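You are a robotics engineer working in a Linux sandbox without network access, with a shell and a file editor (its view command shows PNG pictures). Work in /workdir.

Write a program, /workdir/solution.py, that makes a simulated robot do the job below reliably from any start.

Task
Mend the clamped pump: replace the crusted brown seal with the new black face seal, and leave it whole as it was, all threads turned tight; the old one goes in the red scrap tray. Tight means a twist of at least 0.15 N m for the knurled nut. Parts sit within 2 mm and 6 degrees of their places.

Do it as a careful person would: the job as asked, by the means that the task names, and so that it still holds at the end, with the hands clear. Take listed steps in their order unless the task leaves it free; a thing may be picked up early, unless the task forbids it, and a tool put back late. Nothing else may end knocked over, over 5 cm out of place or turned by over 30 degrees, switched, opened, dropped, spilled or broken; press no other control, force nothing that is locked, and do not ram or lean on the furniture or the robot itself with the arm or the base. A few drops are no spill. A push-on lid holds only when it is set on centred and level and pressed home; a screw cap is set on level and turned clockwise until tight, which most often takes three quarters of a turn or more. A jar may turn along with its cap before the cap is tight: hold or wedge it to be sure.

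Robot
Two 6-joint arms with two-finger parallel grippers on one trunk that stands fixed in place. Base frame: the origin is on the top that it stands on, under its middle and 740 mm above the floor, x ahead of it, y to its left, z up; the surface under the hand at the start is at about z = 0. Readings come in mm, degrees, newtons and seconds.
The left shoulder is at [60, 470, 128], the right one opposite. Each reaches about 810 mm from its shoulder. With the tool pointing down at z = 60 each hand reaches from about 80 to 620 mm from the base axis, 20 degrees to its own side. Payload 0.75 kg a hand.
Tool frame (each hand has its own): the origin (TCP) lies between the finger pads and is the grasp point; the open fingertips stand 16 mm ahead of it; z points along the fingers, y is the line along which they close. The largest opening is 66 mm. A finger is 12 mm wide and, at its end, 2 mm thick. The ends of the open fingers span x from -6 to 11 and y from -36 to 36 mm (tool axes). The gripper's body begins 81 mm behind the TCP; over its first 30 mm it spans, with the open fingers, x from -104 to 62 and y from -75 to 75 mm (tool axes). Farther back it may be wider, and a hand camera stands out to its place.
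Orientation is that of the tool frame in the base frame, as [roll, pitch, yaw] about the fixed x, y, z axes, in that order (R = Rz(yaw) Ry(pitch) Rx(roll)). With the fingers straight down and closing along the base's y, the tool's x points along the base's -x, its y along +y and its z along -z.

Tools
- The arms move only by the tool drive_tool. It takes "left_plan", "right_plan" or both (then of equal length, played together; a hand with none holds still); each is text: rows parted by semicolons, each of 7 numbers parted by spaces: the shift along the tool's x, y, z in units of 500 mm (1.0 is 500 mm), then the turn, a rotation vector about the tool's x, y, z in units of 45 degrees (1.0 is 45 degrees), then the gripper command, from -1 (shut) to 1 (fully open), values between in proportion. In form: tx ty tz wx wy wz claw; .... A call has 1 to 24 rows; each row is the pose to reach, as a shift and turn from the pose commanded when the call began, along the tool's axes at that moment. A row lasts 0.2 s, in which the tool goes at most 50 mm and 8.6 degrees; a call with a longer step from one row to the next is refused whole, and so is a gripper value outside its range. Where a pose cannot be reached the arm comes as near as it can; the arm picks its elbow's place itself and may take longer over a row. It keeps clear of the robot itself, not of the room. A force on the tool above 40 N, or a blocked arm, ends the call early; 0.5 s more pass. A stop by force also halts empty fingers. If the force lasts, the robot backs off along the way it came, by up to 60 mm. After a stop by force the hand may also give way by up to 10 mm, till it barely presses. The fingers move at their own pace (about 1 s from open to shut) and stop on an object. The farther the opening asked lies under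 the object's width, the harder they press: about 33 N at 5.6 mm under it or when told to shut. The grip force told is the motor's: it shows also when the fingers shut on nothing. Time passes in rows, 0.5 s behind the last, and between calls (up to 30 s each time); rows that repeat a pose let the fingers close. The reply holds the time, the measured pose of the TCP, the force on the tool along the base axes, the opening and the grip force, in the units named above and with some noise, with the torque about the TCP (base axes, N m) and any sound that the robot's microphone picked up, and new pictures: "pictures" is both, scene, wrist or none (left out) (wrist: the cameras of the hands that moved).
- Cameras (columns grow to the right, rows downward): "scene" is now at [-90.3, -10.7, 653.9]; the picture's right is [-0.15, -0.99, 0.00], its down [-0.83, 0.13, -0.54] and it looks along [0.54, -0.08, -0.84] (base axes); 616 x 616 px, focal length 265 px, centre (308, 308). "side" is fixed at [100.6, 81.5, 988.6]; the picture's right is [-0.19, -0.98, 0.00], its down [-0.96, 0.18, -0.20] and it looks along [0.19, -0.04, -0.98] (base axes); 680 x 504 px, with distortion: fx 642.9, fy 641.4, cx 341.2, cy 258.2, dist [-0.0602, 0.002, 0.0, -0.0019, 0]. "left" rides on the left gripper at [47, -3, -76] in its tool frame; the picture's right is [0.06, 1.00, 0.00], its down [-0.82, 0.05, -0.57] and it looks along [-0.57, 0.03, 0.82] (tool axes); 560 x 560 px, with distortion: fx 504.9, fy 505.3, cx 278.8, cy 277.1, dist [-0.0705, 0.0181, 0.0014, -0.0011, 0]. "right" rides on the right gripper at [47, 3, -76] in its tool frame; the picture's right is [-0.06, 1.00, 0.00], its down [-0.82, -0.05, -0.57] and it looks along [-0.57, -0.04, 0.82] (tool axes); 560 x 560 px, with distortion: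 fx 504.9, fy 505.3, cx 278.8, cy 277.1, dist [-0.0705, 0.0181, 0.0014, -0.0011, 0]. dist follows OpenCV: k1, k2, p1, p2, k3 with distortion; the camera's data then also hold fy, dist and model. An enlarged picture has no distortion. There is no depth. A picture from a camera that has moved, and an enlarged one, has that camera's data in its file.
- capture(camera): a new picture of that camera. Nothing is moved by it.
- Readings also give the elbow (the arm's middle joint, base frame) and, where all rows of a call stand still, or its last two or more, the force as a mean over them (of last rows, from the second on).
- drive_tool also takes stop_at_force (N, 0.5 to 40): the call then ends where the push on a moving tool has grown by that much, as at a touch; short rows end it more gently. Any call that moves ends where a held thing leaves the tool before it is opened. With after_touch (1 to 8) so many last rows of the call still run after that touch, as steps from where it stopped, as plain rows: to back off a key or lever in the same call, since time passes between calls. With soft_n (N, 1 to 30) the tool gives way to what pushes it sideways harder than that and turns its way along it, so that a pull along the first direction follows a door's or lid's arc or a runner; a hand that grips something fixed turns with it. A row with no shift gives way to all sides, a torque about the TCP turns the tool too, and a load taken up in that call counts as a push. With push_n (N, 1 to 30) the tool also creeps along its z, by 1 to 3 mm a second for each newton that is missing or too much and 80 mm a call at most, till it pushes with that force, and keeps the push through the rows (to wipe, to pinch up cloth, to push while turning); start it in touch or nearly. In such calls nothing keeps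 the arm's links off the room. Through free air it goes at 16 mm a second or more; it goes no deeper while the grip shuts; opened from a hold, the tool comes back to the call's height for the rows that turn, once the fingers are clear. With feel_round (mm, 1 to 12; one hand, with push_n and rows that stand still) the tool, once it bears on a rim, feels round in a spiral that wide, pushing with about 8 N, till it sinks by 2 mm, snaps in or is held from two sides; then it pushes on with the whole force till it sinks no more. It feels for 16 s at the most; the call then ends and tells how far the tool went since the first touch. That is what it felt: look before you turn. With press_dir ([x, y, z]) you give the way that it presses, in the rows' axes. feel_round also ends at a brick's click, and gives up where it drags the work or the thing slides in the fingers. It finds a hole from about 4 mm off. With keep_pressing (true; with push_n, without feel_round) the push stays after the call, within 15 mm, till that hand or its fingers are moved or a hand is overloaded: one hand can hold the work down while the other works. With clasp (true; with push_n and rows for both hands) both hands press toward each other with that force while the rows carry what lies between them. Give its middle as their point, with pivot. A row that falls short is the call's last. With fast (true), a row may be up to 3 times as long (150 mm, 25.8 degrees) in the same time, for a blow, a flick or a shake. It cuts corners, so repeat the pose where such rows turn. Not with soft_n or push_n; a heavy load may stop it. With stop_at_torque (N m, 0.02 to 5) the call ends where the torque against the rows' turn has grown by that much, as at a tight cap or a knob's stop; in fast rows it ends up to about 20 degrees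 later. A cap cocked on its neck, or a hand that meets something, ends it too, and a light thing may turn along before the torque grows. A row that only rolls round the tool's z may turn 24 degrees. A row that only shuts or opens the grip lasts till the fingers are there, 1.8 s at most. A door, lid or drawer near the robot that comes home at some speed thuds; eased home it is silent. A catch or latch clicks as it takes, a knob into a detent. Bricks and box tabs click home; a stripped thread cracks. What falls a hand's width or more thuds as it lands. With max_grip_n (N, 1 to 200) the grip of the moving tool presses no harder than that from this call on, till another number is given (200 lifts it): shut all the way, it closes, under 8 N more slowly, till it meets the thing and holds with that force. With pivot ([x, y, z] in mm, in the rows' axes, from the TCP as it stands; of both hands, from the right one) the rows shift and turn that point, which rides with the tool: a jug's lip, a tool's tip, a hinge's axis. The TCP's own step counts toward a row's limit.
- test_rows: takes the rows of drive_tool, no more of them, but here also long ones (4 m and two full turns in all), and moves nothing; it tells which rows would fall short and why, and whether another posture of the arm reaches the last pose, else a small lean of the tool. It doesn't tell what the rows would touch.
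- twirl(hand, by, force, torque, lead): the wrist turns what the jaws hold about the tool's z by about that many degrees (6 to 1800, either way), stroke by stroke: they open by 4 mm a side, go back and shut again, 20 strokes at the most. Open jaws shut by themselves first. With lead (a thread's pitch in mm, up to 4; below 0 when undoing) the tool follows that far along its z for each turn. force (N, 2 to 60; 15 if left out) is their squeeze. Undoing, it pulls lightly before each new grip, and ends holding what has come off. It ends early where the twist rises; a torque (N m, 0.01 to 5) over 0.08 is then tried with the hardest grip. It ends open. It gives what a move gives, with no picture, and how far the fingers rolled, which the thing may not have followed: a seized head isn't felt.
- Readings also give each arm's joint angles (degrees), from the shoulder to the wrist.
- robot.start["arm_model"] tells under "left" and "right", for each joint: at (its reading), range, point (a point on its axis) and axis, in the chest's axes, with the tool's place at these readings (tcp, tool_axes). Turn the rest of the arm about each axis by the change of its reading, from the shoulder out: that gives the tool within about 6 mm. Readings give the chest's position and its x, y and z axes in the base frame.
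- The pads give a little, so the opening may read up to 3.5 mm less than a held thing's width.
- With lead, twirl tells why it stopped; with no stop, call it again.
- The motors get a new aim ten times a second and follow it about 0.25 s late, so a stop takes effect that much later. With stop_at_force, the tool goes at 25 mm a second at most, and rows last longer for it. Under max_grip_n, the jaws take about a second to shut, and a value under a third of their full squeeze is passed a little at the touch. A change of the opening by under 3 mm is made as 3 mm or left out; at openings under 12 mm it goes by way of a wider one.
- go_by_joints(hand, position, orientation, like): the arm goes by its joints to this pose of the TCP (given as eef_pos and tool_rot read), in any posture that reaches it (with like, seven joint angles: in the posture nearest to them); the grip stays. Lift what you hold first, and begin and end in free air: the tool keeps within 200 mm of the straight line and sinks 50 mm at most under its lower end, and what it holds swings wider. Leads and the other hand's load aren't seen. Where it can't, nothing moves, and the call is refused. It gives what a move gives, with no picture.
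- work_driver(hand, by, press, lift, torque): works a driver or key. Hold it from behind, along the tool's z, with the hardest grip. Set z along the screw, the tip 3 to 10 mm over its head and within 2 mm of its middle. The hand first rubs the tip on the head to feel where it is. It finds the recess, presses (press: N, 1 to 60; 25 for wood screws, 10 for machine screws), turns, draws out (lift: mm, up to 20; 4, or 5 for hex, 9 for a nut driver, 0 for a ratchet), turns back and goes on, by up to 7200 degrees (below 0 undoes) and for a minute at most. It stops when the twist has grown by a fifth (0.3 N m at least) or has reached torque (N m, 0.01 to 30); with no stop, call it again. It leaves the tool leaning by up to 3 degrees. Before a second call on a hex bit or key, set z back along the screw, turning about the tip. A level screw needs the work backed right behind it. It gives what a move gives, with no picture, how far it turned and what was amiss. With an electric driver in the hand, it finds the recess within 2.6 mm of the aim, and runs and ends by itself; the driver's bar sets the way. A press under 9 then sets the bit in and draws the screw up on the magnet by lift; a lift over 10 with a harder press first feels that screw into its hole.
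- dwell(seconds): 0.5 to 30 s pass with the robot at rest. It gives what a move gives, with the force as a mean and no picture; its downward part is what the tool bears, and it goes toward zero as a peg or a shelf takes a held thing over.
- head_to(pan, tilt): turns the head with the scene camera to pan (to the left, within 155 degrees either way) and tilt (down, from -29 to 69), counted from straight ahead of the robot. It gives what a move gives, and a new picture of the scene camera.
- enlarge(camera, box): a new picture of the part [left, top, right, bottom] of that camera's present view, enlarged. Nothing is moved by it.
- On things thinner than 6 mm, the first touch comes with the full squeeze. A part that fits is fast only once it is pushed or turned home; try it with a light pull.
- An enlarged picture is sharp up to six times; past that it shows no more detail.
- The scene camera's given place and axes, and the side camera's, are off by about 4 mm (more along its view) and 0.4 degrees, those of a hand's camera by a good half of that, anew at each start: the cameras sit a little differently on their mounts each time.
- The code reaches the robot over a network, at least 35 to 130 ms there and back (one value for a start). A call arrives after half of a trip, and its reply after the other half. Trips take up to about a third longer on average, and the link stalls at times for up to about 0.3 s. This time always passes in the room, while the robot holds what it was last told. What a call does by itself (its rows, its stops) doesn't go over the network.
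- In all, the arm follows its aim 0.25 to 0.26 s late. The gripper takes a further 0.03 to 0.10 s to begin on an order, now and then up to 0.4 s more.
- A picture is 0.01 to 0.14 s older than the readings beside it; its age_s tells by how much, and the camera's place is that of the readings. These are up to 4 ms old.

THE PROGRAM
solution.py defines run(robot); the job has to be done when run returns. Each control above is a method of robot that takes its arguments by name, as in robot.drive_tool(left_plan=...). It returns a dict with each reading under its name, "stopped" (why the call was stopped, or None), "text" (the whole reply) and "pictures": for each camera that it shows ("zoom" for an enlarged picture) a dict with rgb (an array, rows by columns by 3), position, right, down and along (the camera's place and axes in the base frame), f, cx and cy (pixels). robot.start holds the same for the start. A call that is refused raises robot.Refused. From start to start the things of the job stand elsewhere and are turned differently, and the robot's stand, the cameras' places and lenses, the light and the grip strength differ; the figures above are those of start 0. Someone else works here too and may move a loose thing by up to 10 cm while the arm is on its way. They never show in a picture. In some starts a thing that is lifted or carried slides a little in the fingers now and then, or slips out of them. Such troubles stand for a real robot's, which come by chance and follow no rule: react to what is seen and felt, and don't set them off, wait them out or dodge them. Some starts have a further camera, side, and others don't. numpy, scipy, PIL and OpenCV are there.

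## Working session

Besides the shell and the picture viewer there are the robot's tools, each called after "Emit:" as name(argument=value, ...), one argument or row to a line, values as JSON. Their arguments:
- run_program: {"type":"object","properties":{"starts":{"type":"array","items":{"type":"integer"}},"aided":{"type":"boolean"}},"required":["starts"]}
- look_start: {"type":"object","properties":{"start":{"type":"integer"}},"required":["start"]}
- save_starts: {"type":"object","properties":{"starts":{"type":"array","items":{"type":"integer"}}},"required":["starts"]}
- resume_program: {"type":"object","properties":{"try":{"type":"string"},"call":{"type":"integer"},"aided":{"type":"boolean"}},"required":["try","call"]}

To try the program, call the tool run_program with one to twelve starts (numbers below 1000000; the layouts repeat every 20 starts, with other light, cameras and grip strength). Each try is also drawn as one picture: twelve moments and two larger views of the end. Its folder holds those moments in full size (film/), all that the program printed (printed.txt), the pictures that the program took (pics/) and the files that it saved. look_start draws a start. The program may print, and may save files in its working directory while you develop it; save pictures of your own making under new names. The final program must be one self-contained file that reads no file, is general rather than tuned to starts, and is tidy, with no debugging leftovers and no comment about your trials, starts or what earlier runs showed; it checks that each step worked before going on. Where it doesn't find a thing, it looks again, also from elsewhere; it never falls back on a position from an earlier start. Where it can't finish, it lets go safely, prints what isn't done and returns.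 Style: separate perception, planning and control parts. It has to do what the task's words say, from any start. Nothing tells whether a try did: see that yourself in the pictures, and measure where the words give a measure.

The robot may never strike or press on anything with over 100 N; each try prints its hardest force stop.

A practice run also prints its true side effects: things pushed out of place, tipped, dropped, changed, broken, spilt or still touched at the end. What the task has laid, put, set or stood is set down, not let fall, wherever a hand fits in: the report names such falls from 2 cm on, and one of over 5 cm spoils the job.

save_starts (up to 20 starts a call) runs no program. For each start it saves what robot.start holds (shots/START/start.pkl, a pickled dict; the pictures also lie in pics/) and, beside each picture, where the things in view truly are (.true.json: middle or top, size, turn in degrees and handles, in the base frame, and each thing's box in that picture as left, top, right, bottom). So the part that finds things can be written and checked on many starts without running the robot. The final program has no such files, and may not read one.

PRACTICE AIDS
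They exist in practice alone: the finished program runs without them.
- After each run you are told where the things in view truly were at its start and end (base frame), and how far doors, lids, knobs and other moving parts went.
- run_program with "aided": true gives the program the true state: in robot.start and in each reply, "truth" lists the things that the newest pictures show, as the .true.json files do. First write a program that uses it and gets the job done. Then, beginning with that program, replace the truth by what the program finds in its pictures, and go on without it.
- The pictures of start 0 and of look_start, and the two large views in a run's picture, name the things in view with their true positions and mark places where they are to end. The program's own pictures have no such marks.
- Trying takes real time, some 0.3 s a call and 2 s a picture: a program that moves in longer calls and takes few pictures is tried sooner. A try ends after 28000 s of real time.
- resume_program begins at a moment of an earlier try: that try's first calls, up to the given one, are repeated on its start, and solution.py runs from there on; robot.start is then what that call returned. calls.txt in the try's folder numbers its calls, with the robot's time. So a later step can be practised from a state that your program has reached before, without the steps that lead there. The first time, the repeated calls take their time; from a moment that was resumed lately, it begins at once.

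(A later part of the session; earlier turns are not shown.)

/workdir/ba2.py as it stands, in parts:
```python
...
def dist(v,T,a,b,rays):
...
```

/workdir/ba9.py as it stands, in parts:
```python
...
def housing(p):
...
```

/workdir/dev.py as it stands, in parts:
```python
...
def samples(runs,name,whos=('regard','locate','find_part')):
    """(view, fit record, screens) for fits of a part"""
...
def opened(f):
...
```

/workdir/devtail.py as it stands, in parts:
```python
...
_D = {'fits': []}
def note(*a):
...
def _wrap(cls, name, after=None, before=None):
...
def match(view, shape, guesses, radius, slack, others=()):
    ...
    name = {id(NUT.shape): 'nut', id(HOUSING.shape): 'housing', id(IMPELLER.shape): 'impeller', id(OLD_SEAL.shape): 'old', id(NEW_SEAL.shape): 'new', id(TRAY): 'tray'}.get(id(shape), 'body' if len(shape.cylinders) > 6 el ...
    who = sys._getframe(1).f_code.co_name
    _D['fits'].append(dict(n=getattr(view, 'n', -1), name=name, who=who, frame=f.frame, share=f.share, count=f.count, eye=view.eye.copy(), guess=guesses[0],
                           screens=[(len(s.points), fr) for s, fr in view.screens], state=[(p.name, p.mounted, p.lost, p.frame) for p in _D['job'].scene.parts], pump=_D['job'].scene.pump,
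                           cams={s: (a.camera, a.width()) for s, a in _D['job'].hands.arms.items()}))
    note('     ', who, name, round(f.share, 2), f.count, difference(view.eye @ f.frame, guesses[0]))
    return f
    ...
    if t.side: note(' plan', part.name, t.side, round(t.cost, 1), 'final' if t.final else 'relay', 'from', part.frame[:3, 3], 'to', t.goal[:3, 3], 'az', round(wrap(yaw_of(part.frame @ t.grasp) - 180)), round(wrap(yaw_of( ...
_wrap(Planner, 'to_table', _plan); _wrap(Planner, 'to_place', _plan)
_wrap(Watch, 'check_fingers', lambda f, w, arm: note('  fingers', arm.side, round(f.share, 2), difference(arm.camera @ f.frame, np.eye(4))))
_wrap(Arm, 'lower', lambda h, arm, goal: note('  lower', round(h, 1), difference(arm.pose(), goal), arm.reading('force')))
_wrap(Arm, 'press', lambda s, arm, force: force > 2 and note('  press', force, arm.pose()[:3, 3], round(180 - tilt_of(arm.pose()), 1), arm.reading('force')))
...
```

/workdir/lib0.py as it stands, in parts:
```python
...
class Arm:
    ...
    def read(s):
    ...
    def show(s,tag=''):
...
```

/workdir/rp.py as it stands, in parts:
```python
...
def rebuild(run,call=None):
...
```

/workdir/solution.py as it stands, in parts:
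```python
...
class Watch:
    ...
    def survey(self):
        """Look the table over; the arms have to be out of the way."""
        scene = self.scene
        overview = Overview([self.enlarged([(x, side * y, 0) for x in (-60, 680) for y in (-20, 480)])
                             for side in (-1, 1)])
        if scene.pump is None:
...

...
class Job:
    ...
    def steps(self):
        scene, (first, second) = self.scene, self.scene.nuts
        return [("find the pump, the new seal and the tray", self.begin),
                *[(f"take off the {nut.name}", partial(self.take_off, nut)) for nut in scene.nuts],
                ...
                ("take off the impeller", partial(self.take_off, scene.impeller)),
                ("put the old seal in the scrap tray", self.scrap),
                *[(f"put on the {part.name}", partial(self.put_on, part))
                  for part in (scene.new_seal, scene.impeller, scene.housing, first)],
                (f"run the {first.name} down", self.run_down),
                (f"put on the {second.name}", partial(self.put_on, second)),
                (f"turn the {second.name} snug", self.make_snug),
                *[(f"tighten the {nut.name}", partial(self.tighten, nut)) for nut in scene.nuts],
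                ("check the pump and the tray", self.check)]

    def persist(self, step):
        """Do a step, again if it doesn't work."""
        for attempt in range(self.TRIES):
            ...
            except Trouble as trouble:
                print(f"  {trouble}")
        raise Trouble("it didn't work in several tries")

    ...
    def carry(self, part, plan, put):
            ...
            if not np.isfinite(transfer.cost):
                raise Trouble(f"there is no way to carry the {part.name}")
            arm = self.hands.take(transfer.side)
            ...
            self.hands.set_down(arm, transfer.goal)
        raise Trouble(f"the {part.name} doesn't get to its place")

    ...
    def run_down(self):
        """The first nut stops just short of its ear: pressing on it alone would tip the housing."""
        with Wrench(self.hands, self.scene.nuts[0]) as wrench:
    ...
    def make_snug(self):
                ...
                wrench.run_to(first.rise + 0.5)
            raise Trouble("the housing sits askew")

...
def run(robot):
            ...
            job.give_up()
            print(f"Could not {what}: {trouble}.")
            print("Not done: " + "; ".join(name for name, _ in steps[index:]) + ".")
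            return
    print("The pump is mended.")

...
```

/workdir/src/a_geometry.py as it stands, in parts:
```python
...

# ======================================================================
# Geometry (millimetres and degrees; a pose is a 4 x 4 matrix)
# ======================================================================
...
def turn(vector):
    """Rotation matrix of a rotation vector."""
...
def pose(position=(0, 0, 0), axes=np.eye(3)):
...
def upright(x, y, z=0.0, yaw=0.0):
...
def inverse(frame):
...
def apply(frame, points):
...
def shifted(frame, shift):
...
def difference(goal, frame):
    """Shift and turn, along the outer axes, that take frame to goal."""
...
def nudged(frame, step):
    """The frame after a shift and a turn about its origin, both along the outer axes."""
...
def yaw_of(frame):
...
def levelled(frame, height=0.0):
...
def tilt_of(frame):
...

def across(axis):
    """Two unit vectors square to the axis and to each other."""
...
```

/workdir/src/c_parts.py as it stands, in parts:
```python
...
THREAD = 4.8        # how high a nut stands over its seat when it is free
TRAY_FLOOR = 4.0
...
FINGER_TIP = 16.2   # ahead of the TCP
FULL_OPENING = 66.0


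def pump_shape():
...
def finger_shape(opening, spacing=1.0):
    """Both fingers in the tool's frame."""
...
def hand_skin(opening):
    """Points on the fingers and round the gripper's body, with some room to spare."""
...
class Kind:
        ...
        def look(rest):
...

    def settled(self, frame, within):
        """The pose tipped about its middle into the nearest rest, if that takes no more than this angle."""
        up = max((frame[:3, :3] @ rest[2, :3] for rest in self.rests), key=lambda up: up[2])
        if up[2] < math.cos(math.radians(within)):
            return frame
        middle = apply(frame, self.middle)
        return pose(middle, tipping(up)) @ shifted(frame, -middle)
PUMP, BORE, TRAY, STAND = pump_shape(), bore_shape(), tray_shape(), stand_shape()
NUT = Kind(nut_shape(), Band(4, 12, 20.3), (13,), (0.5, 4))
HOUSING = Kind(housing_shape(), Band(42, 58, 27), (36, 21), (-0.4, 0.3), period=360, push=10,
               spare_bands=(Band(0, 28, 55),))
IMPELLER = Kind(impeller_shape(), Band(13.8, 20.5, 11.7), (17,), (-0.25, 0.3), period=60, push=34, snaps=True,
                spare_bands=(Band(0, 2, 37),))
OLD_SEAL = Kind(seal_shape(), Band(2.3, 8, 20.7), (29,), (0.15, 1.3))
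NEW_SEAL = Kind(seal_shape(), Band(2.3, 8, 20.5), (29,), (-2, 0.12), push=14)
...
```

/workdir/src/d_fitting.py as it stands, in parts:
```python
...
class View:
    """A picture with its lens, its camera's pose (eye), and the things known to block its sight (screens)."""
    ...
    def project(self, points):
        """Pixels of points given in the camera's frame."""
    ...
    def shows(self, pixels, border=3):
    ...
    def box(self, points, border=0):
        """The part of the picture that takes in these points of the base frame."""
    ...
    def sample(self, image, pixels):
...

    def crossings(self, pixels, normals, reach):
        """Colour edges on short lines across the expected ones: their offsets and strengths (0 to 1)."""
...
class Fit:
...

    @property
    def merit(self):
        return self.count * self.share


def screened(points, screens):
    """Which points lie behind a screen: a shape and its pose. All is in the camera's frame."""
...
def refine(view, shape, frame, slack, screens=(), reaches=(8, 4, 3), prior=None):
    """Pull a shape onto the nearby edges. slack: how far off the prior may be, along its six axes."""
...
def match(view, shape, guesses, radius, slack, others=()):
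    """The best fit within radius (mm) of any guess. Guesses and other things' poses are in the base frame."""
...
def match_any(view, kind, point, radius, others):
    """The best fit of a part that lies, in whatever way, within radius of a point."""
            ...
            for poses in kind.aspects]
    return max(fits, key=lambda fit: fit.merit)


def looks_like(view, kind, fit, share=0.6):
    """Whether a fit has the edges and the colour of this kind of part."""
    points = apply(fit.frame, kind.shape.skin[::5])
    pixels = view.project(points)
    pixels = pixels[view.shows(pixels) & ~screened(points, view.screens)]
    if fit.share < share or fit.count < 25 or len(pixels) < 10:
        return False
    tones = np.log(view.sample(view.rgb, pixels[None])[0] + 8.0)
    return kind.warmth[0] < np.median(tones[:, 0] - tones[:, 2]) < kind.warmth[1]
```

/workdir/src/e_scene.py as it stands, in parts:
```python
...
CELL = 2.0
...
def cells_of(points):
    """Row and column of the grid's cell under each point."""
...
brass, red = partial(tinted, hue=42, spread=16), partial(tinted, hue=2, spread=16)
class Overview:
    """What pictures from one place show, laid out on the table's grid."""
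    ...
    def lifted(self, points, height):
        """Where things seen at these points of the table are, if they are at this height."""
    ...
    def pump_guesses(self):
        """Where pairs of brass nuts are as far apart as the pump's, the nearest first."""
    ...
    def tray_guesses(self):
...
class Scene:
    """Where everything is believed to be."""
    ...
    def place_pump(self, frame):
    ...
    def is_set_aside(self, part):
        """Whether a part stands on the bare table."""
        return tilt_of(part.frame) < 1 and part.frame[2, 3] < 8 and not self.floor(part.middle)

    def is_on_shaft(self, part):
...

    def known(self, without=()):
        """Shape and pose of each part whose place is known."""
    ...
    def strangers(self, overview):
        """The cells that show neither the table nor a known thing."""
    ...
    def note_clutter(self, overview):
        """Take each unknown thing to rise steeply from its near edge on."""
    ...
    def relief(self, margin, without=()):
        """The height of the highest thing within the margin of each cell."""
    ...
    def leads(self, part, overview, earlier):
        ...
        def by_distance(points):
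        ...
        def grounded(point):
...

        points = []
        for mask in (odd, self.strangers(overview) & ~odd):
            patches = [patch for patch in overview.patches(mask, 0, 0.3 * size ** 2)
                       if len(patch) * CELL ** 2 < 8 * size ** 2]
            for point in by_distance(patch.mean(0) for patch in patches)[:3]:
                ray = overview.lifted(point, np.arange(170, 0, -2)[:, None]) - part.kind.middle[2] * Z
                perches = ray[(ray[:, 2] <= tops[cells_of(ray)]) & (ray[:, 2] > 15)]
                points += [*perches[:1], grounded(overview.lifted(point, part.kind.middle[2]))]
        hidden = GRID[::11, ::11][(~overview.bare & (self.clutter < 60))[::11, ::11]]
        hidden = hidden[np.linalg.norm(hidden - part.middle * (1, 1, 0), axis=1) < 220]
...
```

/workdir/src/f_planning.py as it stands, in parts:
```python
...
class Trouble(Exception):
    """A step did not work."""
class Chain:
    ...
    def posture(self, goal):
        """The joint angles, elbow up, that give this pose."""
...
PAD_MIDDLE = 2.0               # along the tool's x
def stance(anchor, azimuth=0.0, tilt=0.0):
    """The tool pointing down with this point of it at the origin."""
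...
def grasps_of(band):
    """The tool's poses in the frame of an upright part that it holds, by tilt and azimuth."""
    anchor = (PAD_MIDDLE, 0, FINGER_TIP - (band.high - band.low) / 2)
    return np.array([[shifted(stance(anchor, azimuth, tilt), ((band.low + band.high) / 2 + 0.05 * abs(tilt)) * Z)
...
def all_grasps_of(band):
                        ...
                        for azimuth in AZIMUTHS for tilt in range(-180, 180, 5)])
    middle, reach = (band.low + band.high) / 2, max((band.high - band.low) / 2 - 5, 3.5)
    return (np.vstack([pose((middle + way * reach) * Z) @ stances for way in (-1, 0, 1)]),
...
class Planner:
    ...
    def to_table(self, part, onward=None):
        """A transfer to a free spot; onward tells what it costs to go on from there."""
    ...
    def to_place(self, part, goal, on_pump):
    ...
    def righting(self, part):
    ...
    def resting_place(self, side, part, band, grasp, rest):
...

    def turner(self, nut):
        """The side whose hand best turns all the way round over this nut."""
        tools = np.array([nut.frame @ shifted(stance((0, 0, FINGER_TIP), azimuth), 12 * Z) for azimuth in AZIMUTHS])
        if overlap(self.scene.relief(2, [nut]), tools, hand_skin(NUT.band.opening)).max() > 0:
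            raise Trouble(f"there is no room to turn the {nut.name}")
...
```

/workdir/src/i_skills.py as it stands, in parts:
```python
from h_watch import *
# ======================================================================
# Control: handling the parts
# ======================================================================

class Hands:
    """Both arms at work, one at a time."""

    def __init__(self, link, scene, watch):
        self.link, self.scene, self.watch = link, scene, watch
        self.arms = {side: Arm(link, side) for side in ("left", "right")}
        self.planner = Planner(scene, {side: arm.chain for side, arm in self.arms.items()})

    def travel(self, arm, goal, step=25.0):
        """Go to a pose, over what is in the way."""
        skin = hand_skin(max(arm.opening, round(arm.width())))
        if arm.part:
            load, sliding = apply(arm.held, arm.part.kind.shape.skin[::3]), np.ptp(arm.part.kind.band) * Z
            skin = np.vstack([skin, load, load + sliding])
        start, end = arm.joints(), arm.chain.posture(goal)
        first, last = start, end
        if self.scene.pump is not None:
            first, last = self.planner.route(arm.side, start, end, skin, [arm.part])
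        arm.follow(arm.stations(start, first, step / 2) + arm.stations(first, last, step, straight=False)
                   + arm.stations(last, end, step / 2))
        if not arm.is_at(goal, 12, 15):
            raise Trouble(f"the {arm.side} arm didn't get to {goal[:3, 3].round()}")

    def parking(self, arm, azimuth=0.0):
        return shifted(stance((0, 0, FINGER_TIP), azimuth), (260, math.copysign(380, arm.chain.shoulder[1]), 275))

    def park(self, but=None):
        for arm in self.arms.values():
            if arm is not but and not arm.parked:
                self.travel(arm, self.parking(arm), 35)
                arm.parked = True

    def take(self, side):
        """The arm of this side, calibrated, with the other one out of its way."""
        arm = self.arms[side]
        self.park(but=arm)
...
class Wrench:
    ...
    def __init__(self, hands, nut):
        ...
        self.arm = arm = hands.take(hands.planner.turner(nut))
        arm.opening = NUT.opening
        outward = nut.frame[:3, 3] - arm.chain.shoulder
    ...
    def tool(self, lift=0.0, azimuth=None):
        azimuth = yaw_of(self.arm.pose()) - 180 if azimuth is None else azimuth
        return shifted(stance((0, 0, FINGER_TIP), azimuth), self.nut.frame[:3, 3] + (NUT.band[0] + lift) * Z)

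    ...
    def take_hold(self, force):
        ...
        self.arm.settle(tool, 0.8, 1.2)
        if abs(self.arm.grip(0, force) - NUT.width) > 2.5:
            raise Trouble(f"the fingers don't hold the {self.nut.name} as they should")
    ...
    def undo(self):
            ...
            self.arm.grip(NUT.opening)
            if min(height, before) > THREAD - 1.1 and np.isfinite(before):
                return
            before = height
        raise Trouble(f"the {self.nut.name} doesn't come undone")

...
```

View /workdir/start0/pics/000_scene.png

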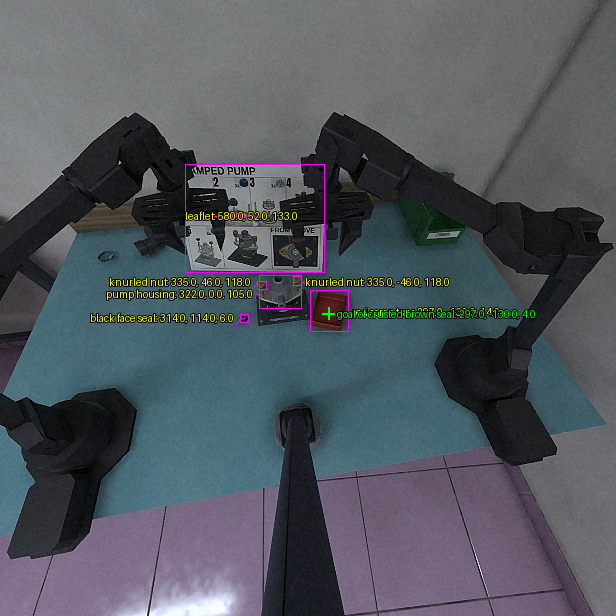

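```bash
cd /workdir && rm -f devextra.py && cp -r src src_mid && cat > src/h_watch.py <<'EOF'
from g_arm import *
# ======================================================================
# Control: looking
# ======================================================================

def spun(frame, kind, most=180):
    """The pose turned about its own axis in steps, as far as that changes how this kind of part looks."""
    steps = int(min(most, kind.period / 2) // 6)
    return [frame @ upright(0, 0, 0, 6 * i) for i in sorted(range(-steps, steps + 1), key=abs)]


class Watch:
    """Keeps the scene up to date with the head's and the hands' cameras."""

    def __init__(self, link, scene):
        self.link, self.scene, self.head = link, scene, None
        self.overview = self.earlier = None  # the table as it is, and as it was when nothing was missing

    def turn_head(self):
        self.head = View(self.link.call("head_to", pan=0, tilt=60)["pictures"]["scene"])

    def enlarged(self, points, border=0):
        """An enlarged picture of the head's camera that takes in these points."""
        return self.link.picture("scene", self.head.box(points, border))

    def survey(self):
        """Look the table over; the arms have to be out of the way."""
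        scene = self.scene
        self.overview = Overview([self.enlarged([(x, side * y, 0) for x in (-60, 680) for y in (-20, 480)])
                                  for side in (-1, 1)])
        if scene.pump is None:
            scene.place_pump(self.find_pump())
        scene.tray = self.find_tray()
        for part in scene.parts:
            if not part.lost and not part.mounted:
                part.lost = not self.overview.shows(part.skin)
        scene.note_clutter(self.overview)

    def find_pump(self):
        """The pose of the pump, which has to be whole."""
        for guess in self.overview.pump_guesses()[:4]:
            view = self.enlarged([apply(guess, 60 * Z)], 52)
            guesses = [guess @ upright(0, 0, 0, yaw + half) for yaw in (-4, 0, 4) for half in (0, 180)]
            fit = match(view, self.scene.pump_shape(), guesses, 8, [5, 5, 3, 0.3, 0.3, 3])
            if fit.share > 0.65:
                return upright(*guess[:2, 3], 0, yaw_of(view.eye @ fit.frame))
        raise Trouble("no whole pump is in sight")

    def find_tray(self):
        guesses = self.overview.tray_guesses()
        if not guesses:
            raise Trouble("the scrap tray is not in sight")
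        return guesses[0]

    def check_tray(self, view):
        """Make sure that a hand's picture shows the tray where it is believed to be."""
        floor = [(x, y, TRAY_FLOOR) for x in range(-45, 46, 5) for y in range(-35, 36, 5)]
        colours = view.colours(apply(inverse(view.eye) @ self.scene.tray, floor))
        if len(colours) < 20 or red(colours[None]).mean() < 0.8:
            raise Trouble("the scrap tray is not where it was")

    def check_fingers(self, arm):
        """Where the camera sits relative to the fingers, and how well they show."""
        view, shape, frame = arm.look(), finger_shape(arm.width()), inverse(arm.camera)
        fits = [refine(view, shape, start, [2.5] * 3 + [0.25] * 3, prior=frame)
                for start in search(view, shape, [frame], 45, shrink=2)]
        return max(fits, key=lambda fit: fit.count, default=Fit(frame))

    def fix(self, arm, view, first=False):
        """Learn where the arm is from the pump in its picture."""
        scene, shape = self.scene, self.scene.pump_shape()
        others = scene.known(without=[arm.part, scene.housing] if scene.housing.fitted else [arm.part])
        fit = None if first else match(view, shape, [scene.pump], 10, [10, 10, 10, 1.5, 1.5, 1.5], others)
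        if first or fit.share < 0.55:
            guesses = [scene.pump @ pose(axes=turn(swing))
                       for swing in itertools.product((0, -4, 4), (0, -4, 4), (0, -5, 5, -10, 10))]
            fit = match(view, shape, guesses, 45, [10, 10, 10, 4, 4, 4], () if first else others)
        if fit.share < 0.55 or fit.count < 60:
            raise Trouble(f"the {arm.side} hand doesn't make out the pump")
        arm.correct(view, fit, scene.pump)

    def seek(self, arm, part, points):
        """Look for a lost part, however it lies, round the first of these points and those near it."""
        scene, kind = self.scene, part.kind
        view = arm.look(arm.look().box(points[0] + (45 + kind.radius) * np.array([X, Y, -X, -Y])))
        others = [(PUMP, scene.pump), (TRAY, scene.tray), *scene.known()]
        fits = [match_any(view, kind, point, 22, others) for point in thinned(points, 25)]
        for fit in sorted(fits, key=lambda fit: -fit.merit):
            middle = apply(view.eye @ fit.frame, kind.middle)
            taken = any(math.dist(middle, other.middle) < 9 for other in scene.parts if not other.lost)
            if looks_like(view, kind, fit) and not taken:
                scene.note_found(part, view.eye @ fit.frame)
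                scene.note_clutter(self.overview)
                return

    def locate(self, arm, part, radius):
        """See exactly where a part is that should be within radius of its known place; tells how far off its seat."""
        scene, kind, view = self.scene, part.kind, arm.look()
        if part.mounted:
            self.fix(arm, view)
        others = [(PUMP, scene.pump), *scene.known(without=[part])]
        guesses = spun(part.frame, kind, 0 if part.mounted or radius < 10 else 12)
        fit = match(view, kind.shape, guesses, 6 if part.mounted else radius, [4, 4, 4, 1.5, 1.5, 4], others)
        if not looks_like(view, kind, fit):
            part.lost = True
            raise Trouble(f"the {part.name} is not where it was")
        frame, seat = kind.settled(view.eye @ fit.frame), scene.pump @ part.seat
        offset, floor = difference(view.eye @ fit.frame, seat), scene.floor(frame[:3, 3])
        if part.mounted:
            part.frame = shifted(seat, (kind is NUT or not part.fitted) * np.clip(offset[2], 0, kind.gates[0] - 7) * Z)
        else:
            if tilt_of(frame) < 1 and abs(frame[2, 3] - floor) < 12:
                arm.correct(view, fit, levelled(frame, floor), (100, 100, 0.3, 0.5, 0.5, 100))
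            part.frame = kind.settled(view.eye @ fit.frame)
        return offset

    def regard(self, arm):
        """See how the part lies in the hand, where it may have slid, swung or twisted; gives the picture."""
        part, view = arm.part, arm.look()
        kind, tool = part.kind, view.eye @ inverse(arm.camera)
        fit = match(view, kind.shape, spun(tool @ arm.held, kind, 30), 4, [1.5, 1.5, 1.5, 0.6, 0.6, 3])
        if fit.share < 0.8:
            pads = tool @ pose((PAD_MIDDLE, 0, FINGER_TIP - 3))
            guesses = [pads @ pose(axes=turn(swing * Y)) @ inverse(pads) @ shifted(tool @ arm.held, -drop * Z)
                       for drop in np.linspace(0, arm.band.height, 3) for swing in (0, -10, 10, -20, 20, -32, 32)]
            rough = match(view, kind.shape, guesses, 8, [4, 4, 4, 5, 5, 5])
            slid = match(view, kind.shape, spun(view.eye @ rough.frame, kind, 42), 2, [3, 3, 3, 3, 3, 3])
            fit = slid if slid.share > fit.share + 0.1 and slid.count > 1.1 * fit.count else fit
        if not looks_like(view, kind, fit):
            raise Trouble(f"the {part.name} doesn't show well in the hand")
        arm.held = arm.camera @ fit.frame
        view.screens.append((kind.shape, fit.frame))
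        return view


EOF
python3 - <<'EOF'
import re
def sub(f,a,b,n=1):
    s=open(f).read(); assert s.count(a)>=1,(f,a); open(f,'w').write(s.replace(a,b) if n==0 else s.replace(a,b,n))
sub('src/a_geometry.py','''def across(axis):''','''def thinned(points, spacing):
    """These points without those that are near an earlier one."""
    kept = []
    for point in points:
        if all(math.dist(point, other) >= spacing for other in kept):
            kept.append(point)
    return kept


def across(axis):''')
sub('src/c_parts.py','''    @property
    def opening(self):''','''    @property
    def height(self):
        return self.high - self.low

    @property
    def opening(self):''')
sub('src/c_parts.py','''    def settled(self, frame, within):
        """The pose tipped about its middle into the nearest rest, if that takes no more than this angle."""
        up = max((frame[:3, :3] @ rest[2, :3] for rest in self.rests), key=lambda up: up[2])
        if up[2] < math.cos(math.radians(within)):
            return frame
''','''    def rests_like(self, frame):
        """Its rests, the nearest to this pose first."""
        return sorted(self.rests, key=lambda rest: -rest[2, :3] @ frame[2, :3])

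    def settled(self, frame):
        """The pose tipped about its middle into a rest, if it is near one."""
        up = frame[:3, :3] @ self.rests_like(frame)[0][2, :3]
        if up[2] < math.cos(math.radians(LEVEL if tilt_of(frame) < LEVEL else 6)):
            return frame
''')
sub('src/c_parts.py','FULL_OPENING = 66.0\n','FULL_OPENING = 66.0\nLEVEL = 10.0        # the tilt up to which a part counts as upright\n')
sub('src/d_fitting.py','''    def crossings(self''','''    def colours(self, points):
        """The colours at those of these points, given in the camera's frame, that are in sight."""
        pixels = self.project(points)
        return self.sample(self.rgb, pixels[None])[0, self.shows(pixels) & ~screened(points, self.screens)]

    def crossings(self''')
sub('src/d_fitting.py','''def looks_like(view, kind, fit, share=0.6):
    """Whether a fit has the edges and the colour of this kind of part."""
    points = apply(fit.frame, kind.shape.skin[::5])
    pixels = view.project(points)
    pixels = pixels[view.shows(pixels) & ~screened(points, view.screens)]
    if fit.share < share or fit.count < 25 or len(pixels) < 10:
        return False
    tones = np.log(view.sample(view.rgb, pixels[None])[0] + 8.0)
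''','''def looks_like(view, kind, fit):
    """Whether a fit has the edges and the colour of this kind of part."""
    tones = np.log(view.colours(apply(fit.frame, kind.shape.skin[::5])) + 8.0)
    if fit.share < 0.6 or fit.count < 25 or len(tones) < 10:
        return False
''')
sub('src/d_fitting.py','''    return max(fits, key=lambda fit: fit.merit)


def looks''','''    fallen = max(fits[1:], key=lambda fit: fit.merit)
    return fallen if fallen.merit > 1.1 * fits[0].merit else fits[0]


def looks''')
sub('src/e_scene.py','''        return tilt_of(part.frame) < 1 and part.frame[2, 3] < 8 and not self.floor(part.middle)
''','''        return tilt_of(part.frame) < LEVEL and part.frame[2, 3] < 8 and not self.floor(part.middle)
''')
sub('src/e_scene.py','''    def known(self''','''    def note_found(self, part, frame):
        part.frame, part.lost = part.kind.settled(frame), False
        part.mounted = self.is_on_shaft(part)
        part.fitted &= part.mounted
        gap = part.skin[:, 2].min() - self.floor(part.middle)
        if gap < 10:
            part.frame = shifted(part.frame, -gap * Z)

    def known(self''')
sub('src/e_scene.py','''        points = []
        for mask in (odd, self.strangers(overview) & ~odd):
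            patches = [patch for patch in overview.patches(mask, 0, 0.3 * size ** 2)
                       if len(patch) * CELL ** 2 < 8 * size ** 2]
            for point in by_distance(patch.mean(0) for patch in patches)[:3]:
                ray = overview.lifted(point, np.arange(170, 0, -2)[:, None]) - part.kind.middle[2] * Z
                perches = ray[(ray[:, 2] <= tops[cells_of(ray)]) & (ray[:, 2] > 15)]
                points += [*perches[:1], grounded(overview.lifted(point, part.kind.middle[2]))]
''','''        def behind(mask):
            patches = [patch for patch in overview.patches(mask, 0, 0.3 * size ** 2)
                       if len(patch) * CELL ** 2 < 8 * size ** 2]
            for point in by_distance(patch.mean(0) for patch in patches)[:3]:
                ray = overview.lifted(point, np.arange(170, 0, -2)[:, None]) - part.kind.middle[2] * Z
                yield from ray[(ray[:, 2] <= tops[cells_of(ray)]) & (ray[:, 2] > 15)][:1]
                yield grounded(overview.lifted(point, part.kind.middle[2]))

        last = part.frame[:3, 3] if part.mounted else grounded(part.middle)
        points = [last] * part.mounted + [*behind(odd), last, *behind(self.strangers(overview) & ~odd)]
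''')
sub('src/f_planning.py','FINGER_TIP - (band.high - band.low) / 2)','FINGER_TIP - band.height / 2)')
sub('src/f_planning.py','max((band.high - band.low) / 2 - 5, 3.5)','max(band.height / 2 - 5, 3.5)')

s=open('src/i_skills.py').read()
tail=s[s.index('# ======================================================================\n# Control: turning the nuts'):]
tail=tail.replace('NUT.opening','NUT.band.opening').replace('NUT.band[0]','NUT.band.low').replace('NUT.width','NUT.band.width')
tail=tail.replace('''np.isfinite(before):
                return
''','''np.isfinite(before):
                self.nut.rise = THREAD
                return
''')
head='''from h_watch import *
# ======================================================================
# Control: handling the parts
# ======================================================================

def headroom(part, tool):
    """How far the tool has to rise for its fingertips to be over a part."""
    return part.skin[:, 2].max() - apply(tool, (0, 0, FINGER_TIP))[2]


class Hands:
    """Both arms at work, one at a time."""

    def __init__(self, link, scene, watch):
        self.link, self.scene, self.watch = link, scene, watch
        self.arms = {side: Arm(link, side) for side in ("left", "right")}
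        self.planner = Planner(scene, {side: arm.chain for side, arm in self.arms.items()})

    def travel(self, arm, goal, step=25.0):
        """Go to a pose, over what is in the way."""
        skin = hand_skin(max(arm.opening, round(arm.width())))
        if arm.part:
            load = apply(arm.held, arm.part.kind.shape.skin[::3])
            skin = np.vstack([skin, load, load + min(arm.band.height, 16) * Z])
        start, end = arm.joints(), arm.chain.posture(goal)
        first, last = start, end
        if self.scene.pump is not None:
            first, last = self.planner.route(arm.side, start, end, skin, [arm.part])
        arm.follow(arm.stations(start, first, step / 2) + arm.stations(first, last, step, straight=False)
                   + arm.stations(last, end, step / 2))
        if not arm.is_at(goal, 12, 15):
            raise Trouble(f"the {arm.side} arm didn't get to {goal[:3, 3].round()}")

    def parking(self, arm, azimuth=0.0):
        return shifted(stance((0, 0, FINGER_TIP), azimuth), (260, math.copysign(380, arm.chain.shoulder[1]), 275))

    def park(self, but=None):
        for arm in self.arms.values():
            if arm is not but and not arm.parked:
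                self.travel(arm, self.parking(arm), 35)
                arm.parked = True

    def take(self, side):
        """The arm of this side, calibrated, with the other one out of its way."""
        arm = self.arms[side]
        self.park(but=arm)
        if not arm.calibrated:
            self.calibrate(arm)
        return arm

    def calibrate(self, arm):
        """Find how the camera sits, then see the pump from near by."""
        fits, inward = [], -np.sign(arm.chain.shoulder[1])
        for azimuth, opening in ((45, 56), (45, 36), (75, 56), (75, 36), (15, 56), (105, 46)):
            arm.opening = opening
            self.travel(arm, self.parking(arm, inward * azimuth))
            arm.grip(opening)
            fits = sorted(fits + [self.watch.check_fingers(arm)], key=lambda fit: -fit.share)[:2]
            if len(fits) == 2 and fits[1].share > 0.92:
                break
        if fits[1].share < 0.7:
            raise Trouble(f"the {arm.side} hand's camera doesn't make out its fingers")
        arm.camera = inverse(nudged(fits[0].frame, difference(fits[1].frame, fits[0].frame) / 2))
        arm.opening = FULL_OPENING
        for distance in (150, 110):
            tool, cost = self.planner.lookout(arm.side, apply(self.scene.pump, 60 * Z), distance)
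            if np.isfinite(cost):
                self.travel(arm, tool)
                self.watch.fix(arm, arm.look(), first=not arm.calibrated)
                arm.calibrated = True
        if not arm.calibrated:
            raise Trouble(f"the {arm.side} hand can't get a view of the pump")

    def search(self, part):
        """Look for a lost part with a hand's camera, from one lead to the next."""
        leads = self.scene.leads(part, self.watch.overview, self.watch.earlier)
        for target in thinned(leads, 45)[:18]:
            side, tool = self.planner.vantage(target)
            if side:
                arm = self.take(side)
                arm.opening = FULL_OPENING
                self.travel(arm, tool)
                self.watch.seek(arm, part, [target] + [lead for lead in leads if math.dist(lead, target) < 45])
                if not part.lost:
                    return
                self.planner.tried.append(tool)
        raise Trouble(f"the {part.name} is not in sight")

    def pick(self, arm, part, band, grasp):
        standing, over = tilt_of(part.frame) < LEVEL, headroom(part, part.frame @ grasp)
        arm.opening = band.opening
        self.travel(arm, shifted(part.frame @ grasp, (over + (22 if standing else 12)) * Z))
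        self.watch.locate(arm, part, 25)
        arm.move(shifted(part.frame @ grasp, (over + 6) * Z), step=8)
        self.watch.locate(arm, part, 6)
        tool = part.frame @ grasp
        arm.move(tool, step=5)
        arm.settle(tool, 0.6, 0.7)
        if not arm.is_at(tool, 2, 2):
            raise Trouble(f"the fingers don't get down to the {part.name}")
        arm.part, arm.band, arm.held, part.fitted = part, band, inverse(arm.pose()) @ part.frame, False
        if abs(arm.grip(0) - band.width) > (2 if standing else 5):
            self.release(arm)
            part.lost = True
            raise Trouble(f"the fingers don't hold the {part.name} as they should")
        lift = part.kind.gates[0] + 6 if part.mounted else 15
        arm.move(shifted(tool, lift * Z), step=6, learn=False)
        if arm.pose()[2, 3] - tool[2, 3] < lift - 8:
            raise Trouble(f"the {part.name} doesn't come off")
        part.mounted = False
        if standing:
            self.watch.regard(arm)

    def release(self, arm):
        """Let go of a part that is borne by something, and draw back."""
        part = arm.part
        arm.relax()
        part.frame, arm.part = arm.pose() @ arm.held, None
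        arm.grip(arm.band.opening)
        arm.move(shifted(arm.pose(), (headroom(part, arm.pose()) + 10) * Z), step=6)

    def set_down(self, arm, goal):
        """Stand the held part on the table or in the tray."""
        part, in_tray = arm.part, self.scene.in_tray(goal[:3, 3])
        self.travel(arm, shifted(goal, (35 if in_tray else 22) * Z) @ inverse(arm.held), 20)
        view = self.watch.regard(arm)
        if in_tray:
            self.watch.check_tray(view)
        arm.move(shifted(goal, 8 * Z) @ inverse(arm.held), step=5)
        if arm.lower(goal @ inverse(arm.held)) > 10:
            raise Trouble(f"something is in the way of the {part.name}")
        self.release(arm)
        self.watch.locate(arm, part, 12)

    def lay(self, arm, goal):
        """Put the held part on the table, where it may settle as it likes."""
        self.travel(arm, shifted(goal, 18 * Z) @ inverse(arm.held), 20)
        arm.lower(goal @ inverse(arm.held))
        arm.part.lost = True
        self.release(arm)

    def line_up(self, arm, goal):
        """Bring the held part exactly to a pose over the pump, by sight of both."""
        for _ in range(5):
            self.watch.fix(arm, self.watch.regard(arm))
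            tool, foot = goal @ inverse(arm.held), arm.held[:3, 3]
            if arm.is_at(tool, 0.45, 1.5, foot):
                return
            arm.settle(tool, 0.3, 1.0, foot)

    def insert(self, arm, goal):
        """Put the held part over its shaft or studs, and send it home."""
        part, kind, snaps = arm.part, arm.part.kind, self.link.snaps

        def tool(height):
            return shifted(goal, height * Z) @ inverse(arm.held)

        self.travel(arm, tool(kind.gates[0] + 10), 20)
        self.watch.fix(arm, self.watch.regard(arm))
        for _ in range(4):
            for gate in kind.gates:
                arm.move(tool(gate), step=4)
                self.line_up(arm, shifted(goal, gate * Z))
            if arm.lower(tool(0)) < kind.gates[-1] - 5.5:
                break
            arm.move(tool(kind.gates[0] + 4), step=5, learn=False)
        else:
            raise Trouble(f"the {part.name} doesn't go on")
        part.mounted, part.rise = True, THREAD
        for force in np.arange(6, kind.push + 1, 4):
            if self.link.snaps == snaps and arm.push() < 30:
                arm.press(force)
        self.release(arm)
        offset = self.watch.locate(arm, part, 6)
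        home = offset[2] < (THREAD + 2.7 if kind is NUT else 3) and math.hypot(*offset[:2]) < 2
        part.fitted = home and (self.link.snaps > snaps or not kind.snaps)
        if not part.fitted:
            raise Trouble(f"the {part.name} is not home")
        if kind is not NUT:
            part.frame = self.scene.pump @ part.seat

    def recover(self):
        """After trouble: see what has become of a held part, and leave both hands empty."""
        for arm in self.arms.values():
            part = arm.part
            if not arm.parked:
                self.planner.tried.append(arm.pose())
            if part:
                part.frame, part.lost = arm.pose() @ arm.held, True
                if arm.width() < 0.5 * arm.band.width:
                    arm.part, part.mounted = None, False
                elif part.mounted:
                    self.release(arm)
                else:
                    self.put_aside(arm)
            if arm.opening < 20:
                arm.grip(32)

    def put_aside(self, arm):
        """Lay the held part on a place that is seen to be free, or else straight under the parked hand."""
        part = arm.part
        self.park()
        self.watch.survey()
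        goals = (self.planner.resting_place(arm.side, part, arm.band, inverse(arm.held), rest)
                 for rest in part.kind.rests_like(part.frame))
        goal = next((goal for goal in goals if goal is not None), None)
        if goal is None:
            part.frame = arm.pose() @ arm.held
            goal = shifted(part.frame, (self.scene.relief(30)[cells_of(part.middle)] - part.skin[:, 2].min()) * Z)
        self.lay(arm, goal)


'''
open('src/i_skills.py','w').write(head+tail.rstrip('\n')+'\n\n\n')
sub('src/f_planning.py','''    def turner(self''','''    def vantage(self, point):
        """The side and the tool pose that give the best near view of a place; no side if there is none."""
        for distance in (100, 150):
            views = {side: self.lookout(side, point, distance) for side in self.chains}
            side = min(views, key=lambda side: views[side][1])
            if np.isfinite(views[side][1]):
                return side, views[side][0]
        return None, None

    def turner(self''')
EOF
cat > src/j_job.py <<'EOF'
from i_skills import *
# ======================================================================
# The job
# ======================================================================

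class Job:
    TRIES = 6
    SNUG, TIGHT = 0.17, 0.28  # twists as the wrist reads them, with up to 0.1 N m of its own friction

    def __init__(self, robot):
        link, self.scene = Link(robot), Scene()
        self.watch = Watch(link, self.scene)
        self.hands = Hands(link, self.scene, self.watch)
        self.planner = self.hands.planner

    def steps(self):
        scene, (first, second) = self.scene, self.scene.nuts
        return [("find the pump, the new seal and the tray", self.begin),
                *[(f"take off the {part.name}", partial(self.take_off, part))
                  for part in (first, second, scene.housing, scene.impeller)],
                ("put the old seal in the scrap tray", self.scrap),
                *[(f"put on the {part.name}", partial(self.put_on, part))
                  for part in (scene.new_seal, scene.impeller, scene.housing, first)],
                (f"run the {first.name} down", self.run_down),
                (f"put on the {second.name}", partial(self.put_on, second)),
                (f"turn the {second.name} snug", self.make_snug),
                *[(f"tighten the {nut.name}", partial(self.tighten, nut)) for nut in scene.nuts],
                ("check the pump and the tray", self.check)]

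    def persist(self, step):
        """Do a step, again if it doesn't work."""
        self.planner.tried.clear()
        for attempt in range(self.TRIES):
            try:
                if attempt:
                    self.hands.recover()
                    self.review()
                return step()
            except Trouble as trouble:
                print(f"  {trouble}")
        raise Trouble("it didn't work in several tries")

    def give_up(self):
        for action in (self.hands.recover, self.hands.recover, self.hands.park):
            try:
                action()
            except Trouble as trouble:
                print(f"  {trouble}")

    def review(self):
        """Clear the view, look the table over, and search for what is missing."""
        self.hands.park()
        self.watch.survey()
        for part in self.scene.parts:
            if part.lost:
                self.hands.search(part)
        self.watch.earlier = self.watch.overview

    def begin(self):
        for arm in self.hands.arms.values():
            arm.anchor()
        self.review()

    def carry(self, part, arrived, plan, put):
        """Bring a part where the plan leads and put it there: by way of the table if need be, and upright."""
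        for _ in range(8):
            if part.lost or not arrived():
                self.review()
            if arrived():
                return
            standing = tilt_of(part.frame) < LEVEL
            transfer = plan() if standing else self.planner.righting(part)
            if not np.isfinite(transfer.cost):
                raise Trouble(f"there is no way to carry the {part.name}")
            arm = self.hands.take(transfer.side)
            self.hands.pick(arm, part, transfer.band, transfer.grasp)
            (put if transfer.final else self.hands.set_down if standing else self.hands.lay)(arm, transfer.goal)
        raise Trouble(f"the {part.name} doesn't get to its place")

    def take_off(self, part):
        if part.kind is NUT and part.mounted:
            with Wrench(self.hands, part) as wrench:
                wrench.undo()
        self.carry(part, lambda: self.scene.is_set_aside(part), lambda: self.planner.to_table(part),
                   self.hands.set_down)

    def scrap(self):
        scene, seal = self.scene, self.scene.old_seal
        self.carry(seal, lambda: scene.in_tray(seal.middle),
                   lambda: self.planner.to_place(seal, shifted(scene.tray, TRAY_FLOOR * Z), False), self.hands.set_down)

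    def put_on(self, part):
        seat = self.scene.pump @ part.seat
        self.carry(part, lambda: part.fitted, lambda: self.planner.to_place(part, seat, True), self.hands.insert)

    def wrench(self, nut):
        """A hand over a nut that is to be turned down."""
        self.put_on(nut)
        return Wrench(self.hands, nut)

    def run_down(self):
        """The first nut stops just short of its ear: pressing on it alone would tip the housing."""
        with self.wrench(self.scene.nuts[0]) as wrench:
            wrench.run_to(0.35)

    def make_snug(self):
        first, second = self.scene.nuts
        with self.wrench(second) as wrench:
            wrench.run_to(min(second.rise, 0.65))
            wrench.tighten(self.SNUG)
        if second.rise > first.rise + 0.8:
            with self.wrench(first) as wrench:
                wrench.run_to(first.rise + 0.5)
            raise Trouble("the housing sits askew")

    def tighten(self, nut):
        with self.wrench(nut) as wrench:
            wrench.tighten(self.TIGHT)

    def check(self):
        """See the pump whole, and the old seal still in the tray; the hands end clear of both."""
        self.review()
        self.watch.find_pump()
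        self.scene.old_seal.lost = True
        self.hands.search(self.scene.old_seal)
        self.scrap()
        self.hands.park()


def run(robot):
    job = Job(robot)
    steps = job.steps()
    for index, (what, step) in enumerate(steps):
        try:
            job.persist(step)
        except Trouble as trouble:
            job.give_up()
            print(f"Could not {what}: {trouble}.")
            print("Not done: " + "; ".join(name for name, _ in steps[index:]) + ".")
            return
    print("The pump is mended.")
EOF
python3 - <<'EOF'
def sub(f,a,b,n=1):
    s=open(f).read(); assert s.count(a)>=1,(f,a); open(f,'w').write(s.replace(a,b) if n==0 else s.replace(a,b,n))
sub('/workdir/src/h_watch.py','''    def turn_head(self):
        self.head = View(self.link.call("head_to", pan=0, tilt=60)["pictures"]["scene"])

''','')
sub('/workdir/src/h_watch.py','''        scene = self.scene
        self.overview =''','''        scene = self.scene
        self.head = self.head or View(self.link.call("head_to", pan=0, tilt=60)["pictures"]["scene"])
        self.overview =''')
sub('/workdir/devtail.py',"_wrap(Planner, 'to_table', _plan); _wrap(Planner, 'to_place', _plan)","""_wrap(Planner, 'to_table', _plan); _wrap(Planner, 'to_place', _plan)
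_wrap(Planner, 'righting', lambda t, pl, part: note(' righting', part.name, round(tilt_of(part.frame)), part.middle, t.side, round(t.cost, 1), t.band, *((round(tilt_of(t.goal)), t.goal[:3, 3], 'lean', round(180 - tilt_of(part.frame @ t.grasp)), round(180 - tilt_of(t.goal @ t.grasp))) if t.side else ())))
_wrap(Watch, 'seek', lambda r, w, arm, part, pts: note('  seek', part.name, pts[0], len(pts), 'NOT FOUND' if part.lost else f'found {part.middle} tilt {tilt_of(part.frame):.0f} mounted {part.mounted}'))""")
sub('/workdir/devtail.py',"    who = sys._getframe(1).f_code.co_name\n","    who = sys._getframe(1).f_code.co_name.replace('<listcomp>', 'match_any')\n")
sub('/workdir/devtail.py',"state=[(p.name, p.mounted, p.lost, p.frame)","fitted=[p.fitted for p in _D['job'].scene.parts], state=[(p.name, p.mounted, p.lost, p.frame)")
sub('/workdir/devtail.py',"difference(view.eye @ f.frame, guesses[0]))","difference(view.eye @ f.frame, guesses[0]), round(tilt_of(guesses[0])))")
sub('/workdir/rp.py',"    zs=[","    for p,f in zip(sc.parts,fits[-1].get('fitted',[p.mounted for p in sc.parts])): p.fitted=f\n    zs=[")
EOF
./build.sh dev; python3 -m pyflakes solution.py 2>&1 | head; cd src; python3 -c "
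from j_job import *
import time
for n,k in (('nut',NUT),('housing',HOUSING),('imp',IMPELLER),('seal',NEW_SEAL)):
    t=time.time(); print(n,k.middle.round(1),round(k.radius,1),len(k.rests),[(round(tilt_of(a[0])),len(a)) for a in k.aspects],round(time.time()-t,2))
"
```

```text
2069 solution.py
python3.13: No module named pyflakes
nut [ 0.  -0.   6.2] 12.0 26 [(0, 1), (90, 30), (180, 1)] 0.03
housing [-4.7  0.1 28.3] 56.2 20 [(0, 30), (55, 30), (55, 30), (57, 30), (57, 30), (90, 30), (90, 30), (90, 30), (90, 30), (90, 30), (90, 30), (121, 30), (121, 30), (121, 30), (134, 30), (134, 30), (141, 30), (146, 30), (146, 30), (180, 30)] 0.06
imp [ 0.  -0.   5.4] 19.9 26 [(0, 5), (93, 30), (103, 30), (141, 30), (146, 30), (180, 5)] 0.04
seal [ 0.  -0.   5.5] 11.8 38 [(0, 1), (90, 30), (122, 30), (180, 1)] 0.04
```

```bash
cd /workdir && cat > t10.py <<'EOF'
from dev import *
from j_job import *
import d_fitting
K={'nut':NUT,'housing':HOUSING,'impeller':IMPELLER,'old':OLD_SEAL,'new':NEW_SEAL}
for name,k in K.items():
    S=[f for f in samples(['023'],name,('locate',)) if (f['eye']@f['frame'])[2,3]<8 and f['share']>0.6][::5][:8]
    for f in S:
        v=opened(f); T=f['eye']@f['frame']; t=time.time()
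        pt=T[:3,3]+np.array([9,-8,2])
        fits=[match(v,k.shape,pose(pt)@np.array(p),22,[6,6,6,4,4,4],[(PUMP,f['pump'])]) for p in k.aspects]
        best=max(fits[1:],key=lambda x:x.merit)
        print(name,round(f['share'],2),'| upright',round(fits[0].share,2),round(fits[0].merit),difference(v.eye@fits[0].frame,T)[:5].round(1),'| other',round(best.share,2),round(best.merit),round(tilt_of(v.eye@best.frame)),round(time.time()-t,1))
# tray
for d in sorted(glob.glob('runs/023*')):
    sc,pl,ov=rebuild(d[5:]) if 0 else (None,)*3
EOF
timeout 500 python3 t10.py
```

```text
nut 0.85 | upright 0.85 97 [-0.3  0.   1.2 -1.5 -0.2] | other 0.64 71 178 0.2
nut 0.75 | upright 0.74 72 [ 0.3  0.7  1.8 -0.3 -1.8] | other 0.54 51 177 0.2
nut 0.87 | upright 0.84 94 [ 0.2 -0.2  1.1  0.  -2.8] | other 0.62 68 179 0.2
nut 0.7 | upright 0.69 65 [-0.3 -1.   2.1 -0.5 -1.2] | other 0.6 63 178 0.2
nut 0.81 | upright 0.82 90 [-0.2  0.1  0.5  0.5  2. ] | other 0.62 68 178 0.2
nut 0.81 | upright 0.79 83 [-0.1  0.1  0.4  0.9  1.2] | other 0.57 57 178 0.2
nut 0.84 | upright 0.89 105 [-0.2  0.4  1.5 -0.8 -0.4] | other 0.59 62 179 0.2
nut 0.82 | upright 0.85 97 [-0.1  0.2  1.1 -1.4 -0.1] | other 0.55 52 179 0.2
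housing 0.81 | upright 0.78 235 [ 0.  -0.  -0.  -0.2  0.5] | other 0.35 26 141 4.5
housing 0.91 | upright 0.88 338 [-0.   0.   0.  -0.6  0.8] | other 0.35 34 179 4.5
housing 0.89 | upright 0.87 319 [-0.   0.   0.   0.2  0.5] | other 0.46 63 131 4.3
housing 0.86 | upright 0.64 183 [ 0.   0.1 -0.2 -0.1  0.1] | other 0.34 28 89 4.4
housing 0.93 | upright 0.89 343 [-0.   0.   0.  -0.1  0.6] | other 0.38 44 136 4.2
housing 0.92 | upright 0.87 333 [-0.   0.  -0.  -0.8  0.4] | other 0.33 33 60 4.4
housing 0.81 | upright 0.78 239 [ 0.   0.  -0.  -0.2 -0. ] | other 0.29 30 56 4.5
impeller 0.92 | upright 0.87 212 [ 0.  -0.  -0.  -0.5  0.5] | other 0.68 77 170 0.8
impeller 0.94 | upright 0.93 242 [-0. -0. -0. -0.  0.] | other 0.54 46 152 0.7
impeller 0.92 | upright 0.87 230 [ 0.  -0.   0.  -0.3  0.8] | other 0.55 62 175 0.8
impeller 0.93 | upright 0.9 236 [ 0.  -0.  -0.  -0.   1.1] | other 0.42 35 176 0.8
impeller 0.95 | upright 0.91 228 [-0.  -0.  -0.  -0.2  0.6] | other 0.53 43 154 0.7
impeller 0.95 | upright 0.92 257 [ 0.  -0.  -0.  -0.5  0.4] | other 0.55 55 148 0.7
impeller 0.93 | upright 0.89 242 [ 0.  -0.  -0.  -0.1  0.7] | other 0.57 67 174 0.8
old 0.78 | upright 0.78 125 [-0.1  0.1  0.1  0.2  0.2] | other 0.59 55 95 0.4
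old 0.83 | upright 0.83 152 [-0.  -0.1  0.1 -0.3  0.1] | other 0.76 81 178 0.3
old 0.76 | upright 0.79 132 [ 0.  -0.2  0.1 -0.9 -0.4] | other 0.75 79 175 0.3
new 0.85 | upright 0.88 168 [ 0.1 -0.4 -0.6 -1.3 -0.4] | other 0.75 72 175 0.3
new 0.94 | upright 0.93 194 [ 0.  -0.3 -0.3 -0.6 -0.1] | other 0.84 98 175 0.3
new 0.86 | upright 0.83 151 [ 0.1 -1.1 -1.3 -2.4 -0.1] | other 0.69 67 174 0.3
new 0.9 | upright 0.95 179 [-0.4  0.2 -0.5  0.9  1.8] | other 0.81 81 178 0.3
new 0.84 | upright 0.83 153 [ 0.2 -0.1 -0.2 -0.3 -0.4] | other 0.67 63 177 0.3
new 0.91 | upright 0.94 192 [ 0.1 -0.2 -0.2 -0.7 -0.5] | other 0.81 90 177 0.3
```

```bash
cd /workdir && cat > t11.py <<'EOF'
from rp import *
for d in sorted(glob.glob('runs/02[23]*')):
    S=[f for f in samples([d[5:]],'old',('regard',))]
    if not S: continue
    f=S[-1]; sc,pl,ov=rebuild(d[5:],f['n']); v=opened(f); v.screens.append((OLD_SEAL.shape,f['frame']))
    out=[]
    for sh in (0,15,30,60):
        floor=[(x,y,TRAY_FLOOR) for x in range(-45,46,5) for y in range(-35,36,5)]
        c=v.colours(apply(inverse(v.eye)@shifted(sc.tray,sh*Y),floor)); out.append((len(c),round(red(c[None]).mean(),2) if len(c) else None))
    print(d,out)
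EOF
timeout 500 python3 t11.py
```

```text
runs/022_start40 [(179, np.float64(1.0)), (174, np.float64(1.0)), (154, np.float64(1.0)), (99, np.float64(0.67))]
runs/022_start41 [(161, np.float64(1.0)), (143, np.float64(1.0)), (119, np.float64(0.99)), (74, np.float64(0.99))]
runs/022_start42 [(124, np.float64(0.89)), (135, np.float64(0.9)), (133, np.float64(0.92)), (105, np.float64(0.79))]
runs/022_start43 [(130, np.float64(1.0)), (130, np.float64(1.0)), (120, np.float64(1.0)), (35, np.float64(1.0))]
runs/022_start44 [(164, np.float64(1.0)), (143, np.float64(1.0)), (110, np.float64(1.0)), (64, np.float64(1.0))]
runs/022_start45 [(133, np.float64(1.0)), (153, np.float64(1.0)), (140, np.float64(0.94)), (137, np.float64(0.54))]
runs/022_start46 [(134, np.float64(1.0)), (148, np.float64(1.0)), (136, np.float64(1.0)), (119, np.float64(0.68))]
runs/022_start47 [(148, np.float64(1.0)), (147, np.float64(1.0)), (129, np.float64(1.0)), (89, np.float64(0.82))]
runs/023_start49 [(133, np.float64(1.0)), (133, np.float64(1.0)), (125, np.float64(1.0)), (43, np.float64(1.0))]
runs/023_start50 [(148, np.float64(1.0)), (161, np.float64(1.0)), (144, np.float64(1.0)), (135, np.float64(0.6))]
runs/023_start51 [(154, np.float64(1.0)), (149, np.float64(1.0)), (126, np.float64(1.0)), (71, np.float64(1.0))]
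runs/023_start52 [(155, np.float64(1.0)), (150, np.float64(1.0)), (128, np.float64(1.0)), (88, np.float64(0.84))]
runs/023_start53 [(159, np.float64(1.0)), (154, np.float64(1.0)), (133, np.float64(1.0)), (79, np.float64(1.0))]
runs/023_start54 [(137, np.float64(1.0)), (154, np.float64(1.0)), (142, np.float64(1.0)), (114, np.float64(0.83))]
runs/023_start55 [(138, np.float64(0.91)), (148, np.float64(0.92)), (138, np.float64(0.92)), (106, np.float64(0.73))]
runs/023_start56 [(136, np.float64(1.0)), (151, np.float64(1.0)), (138, np.float64(1.0)), (119, np.float64(0.71))]
runs/023_start57 [(138, np.float64(1.0)), (156, np.float64(1.0)), (143, np.float64(1.0)), (117, np.float64(0.65))]
runs/023_start58 [(152, np.float64(1.0)), (155, np.float64(1.0)), (136, np.float64(1.0)), (85, np.float64(1.0))]
runs/023_start59 [(127, np.float64(1.0)), (147, np.float64(1.0)), (142, np.float64(1.0)), (118, np.float64(0.73))]
```

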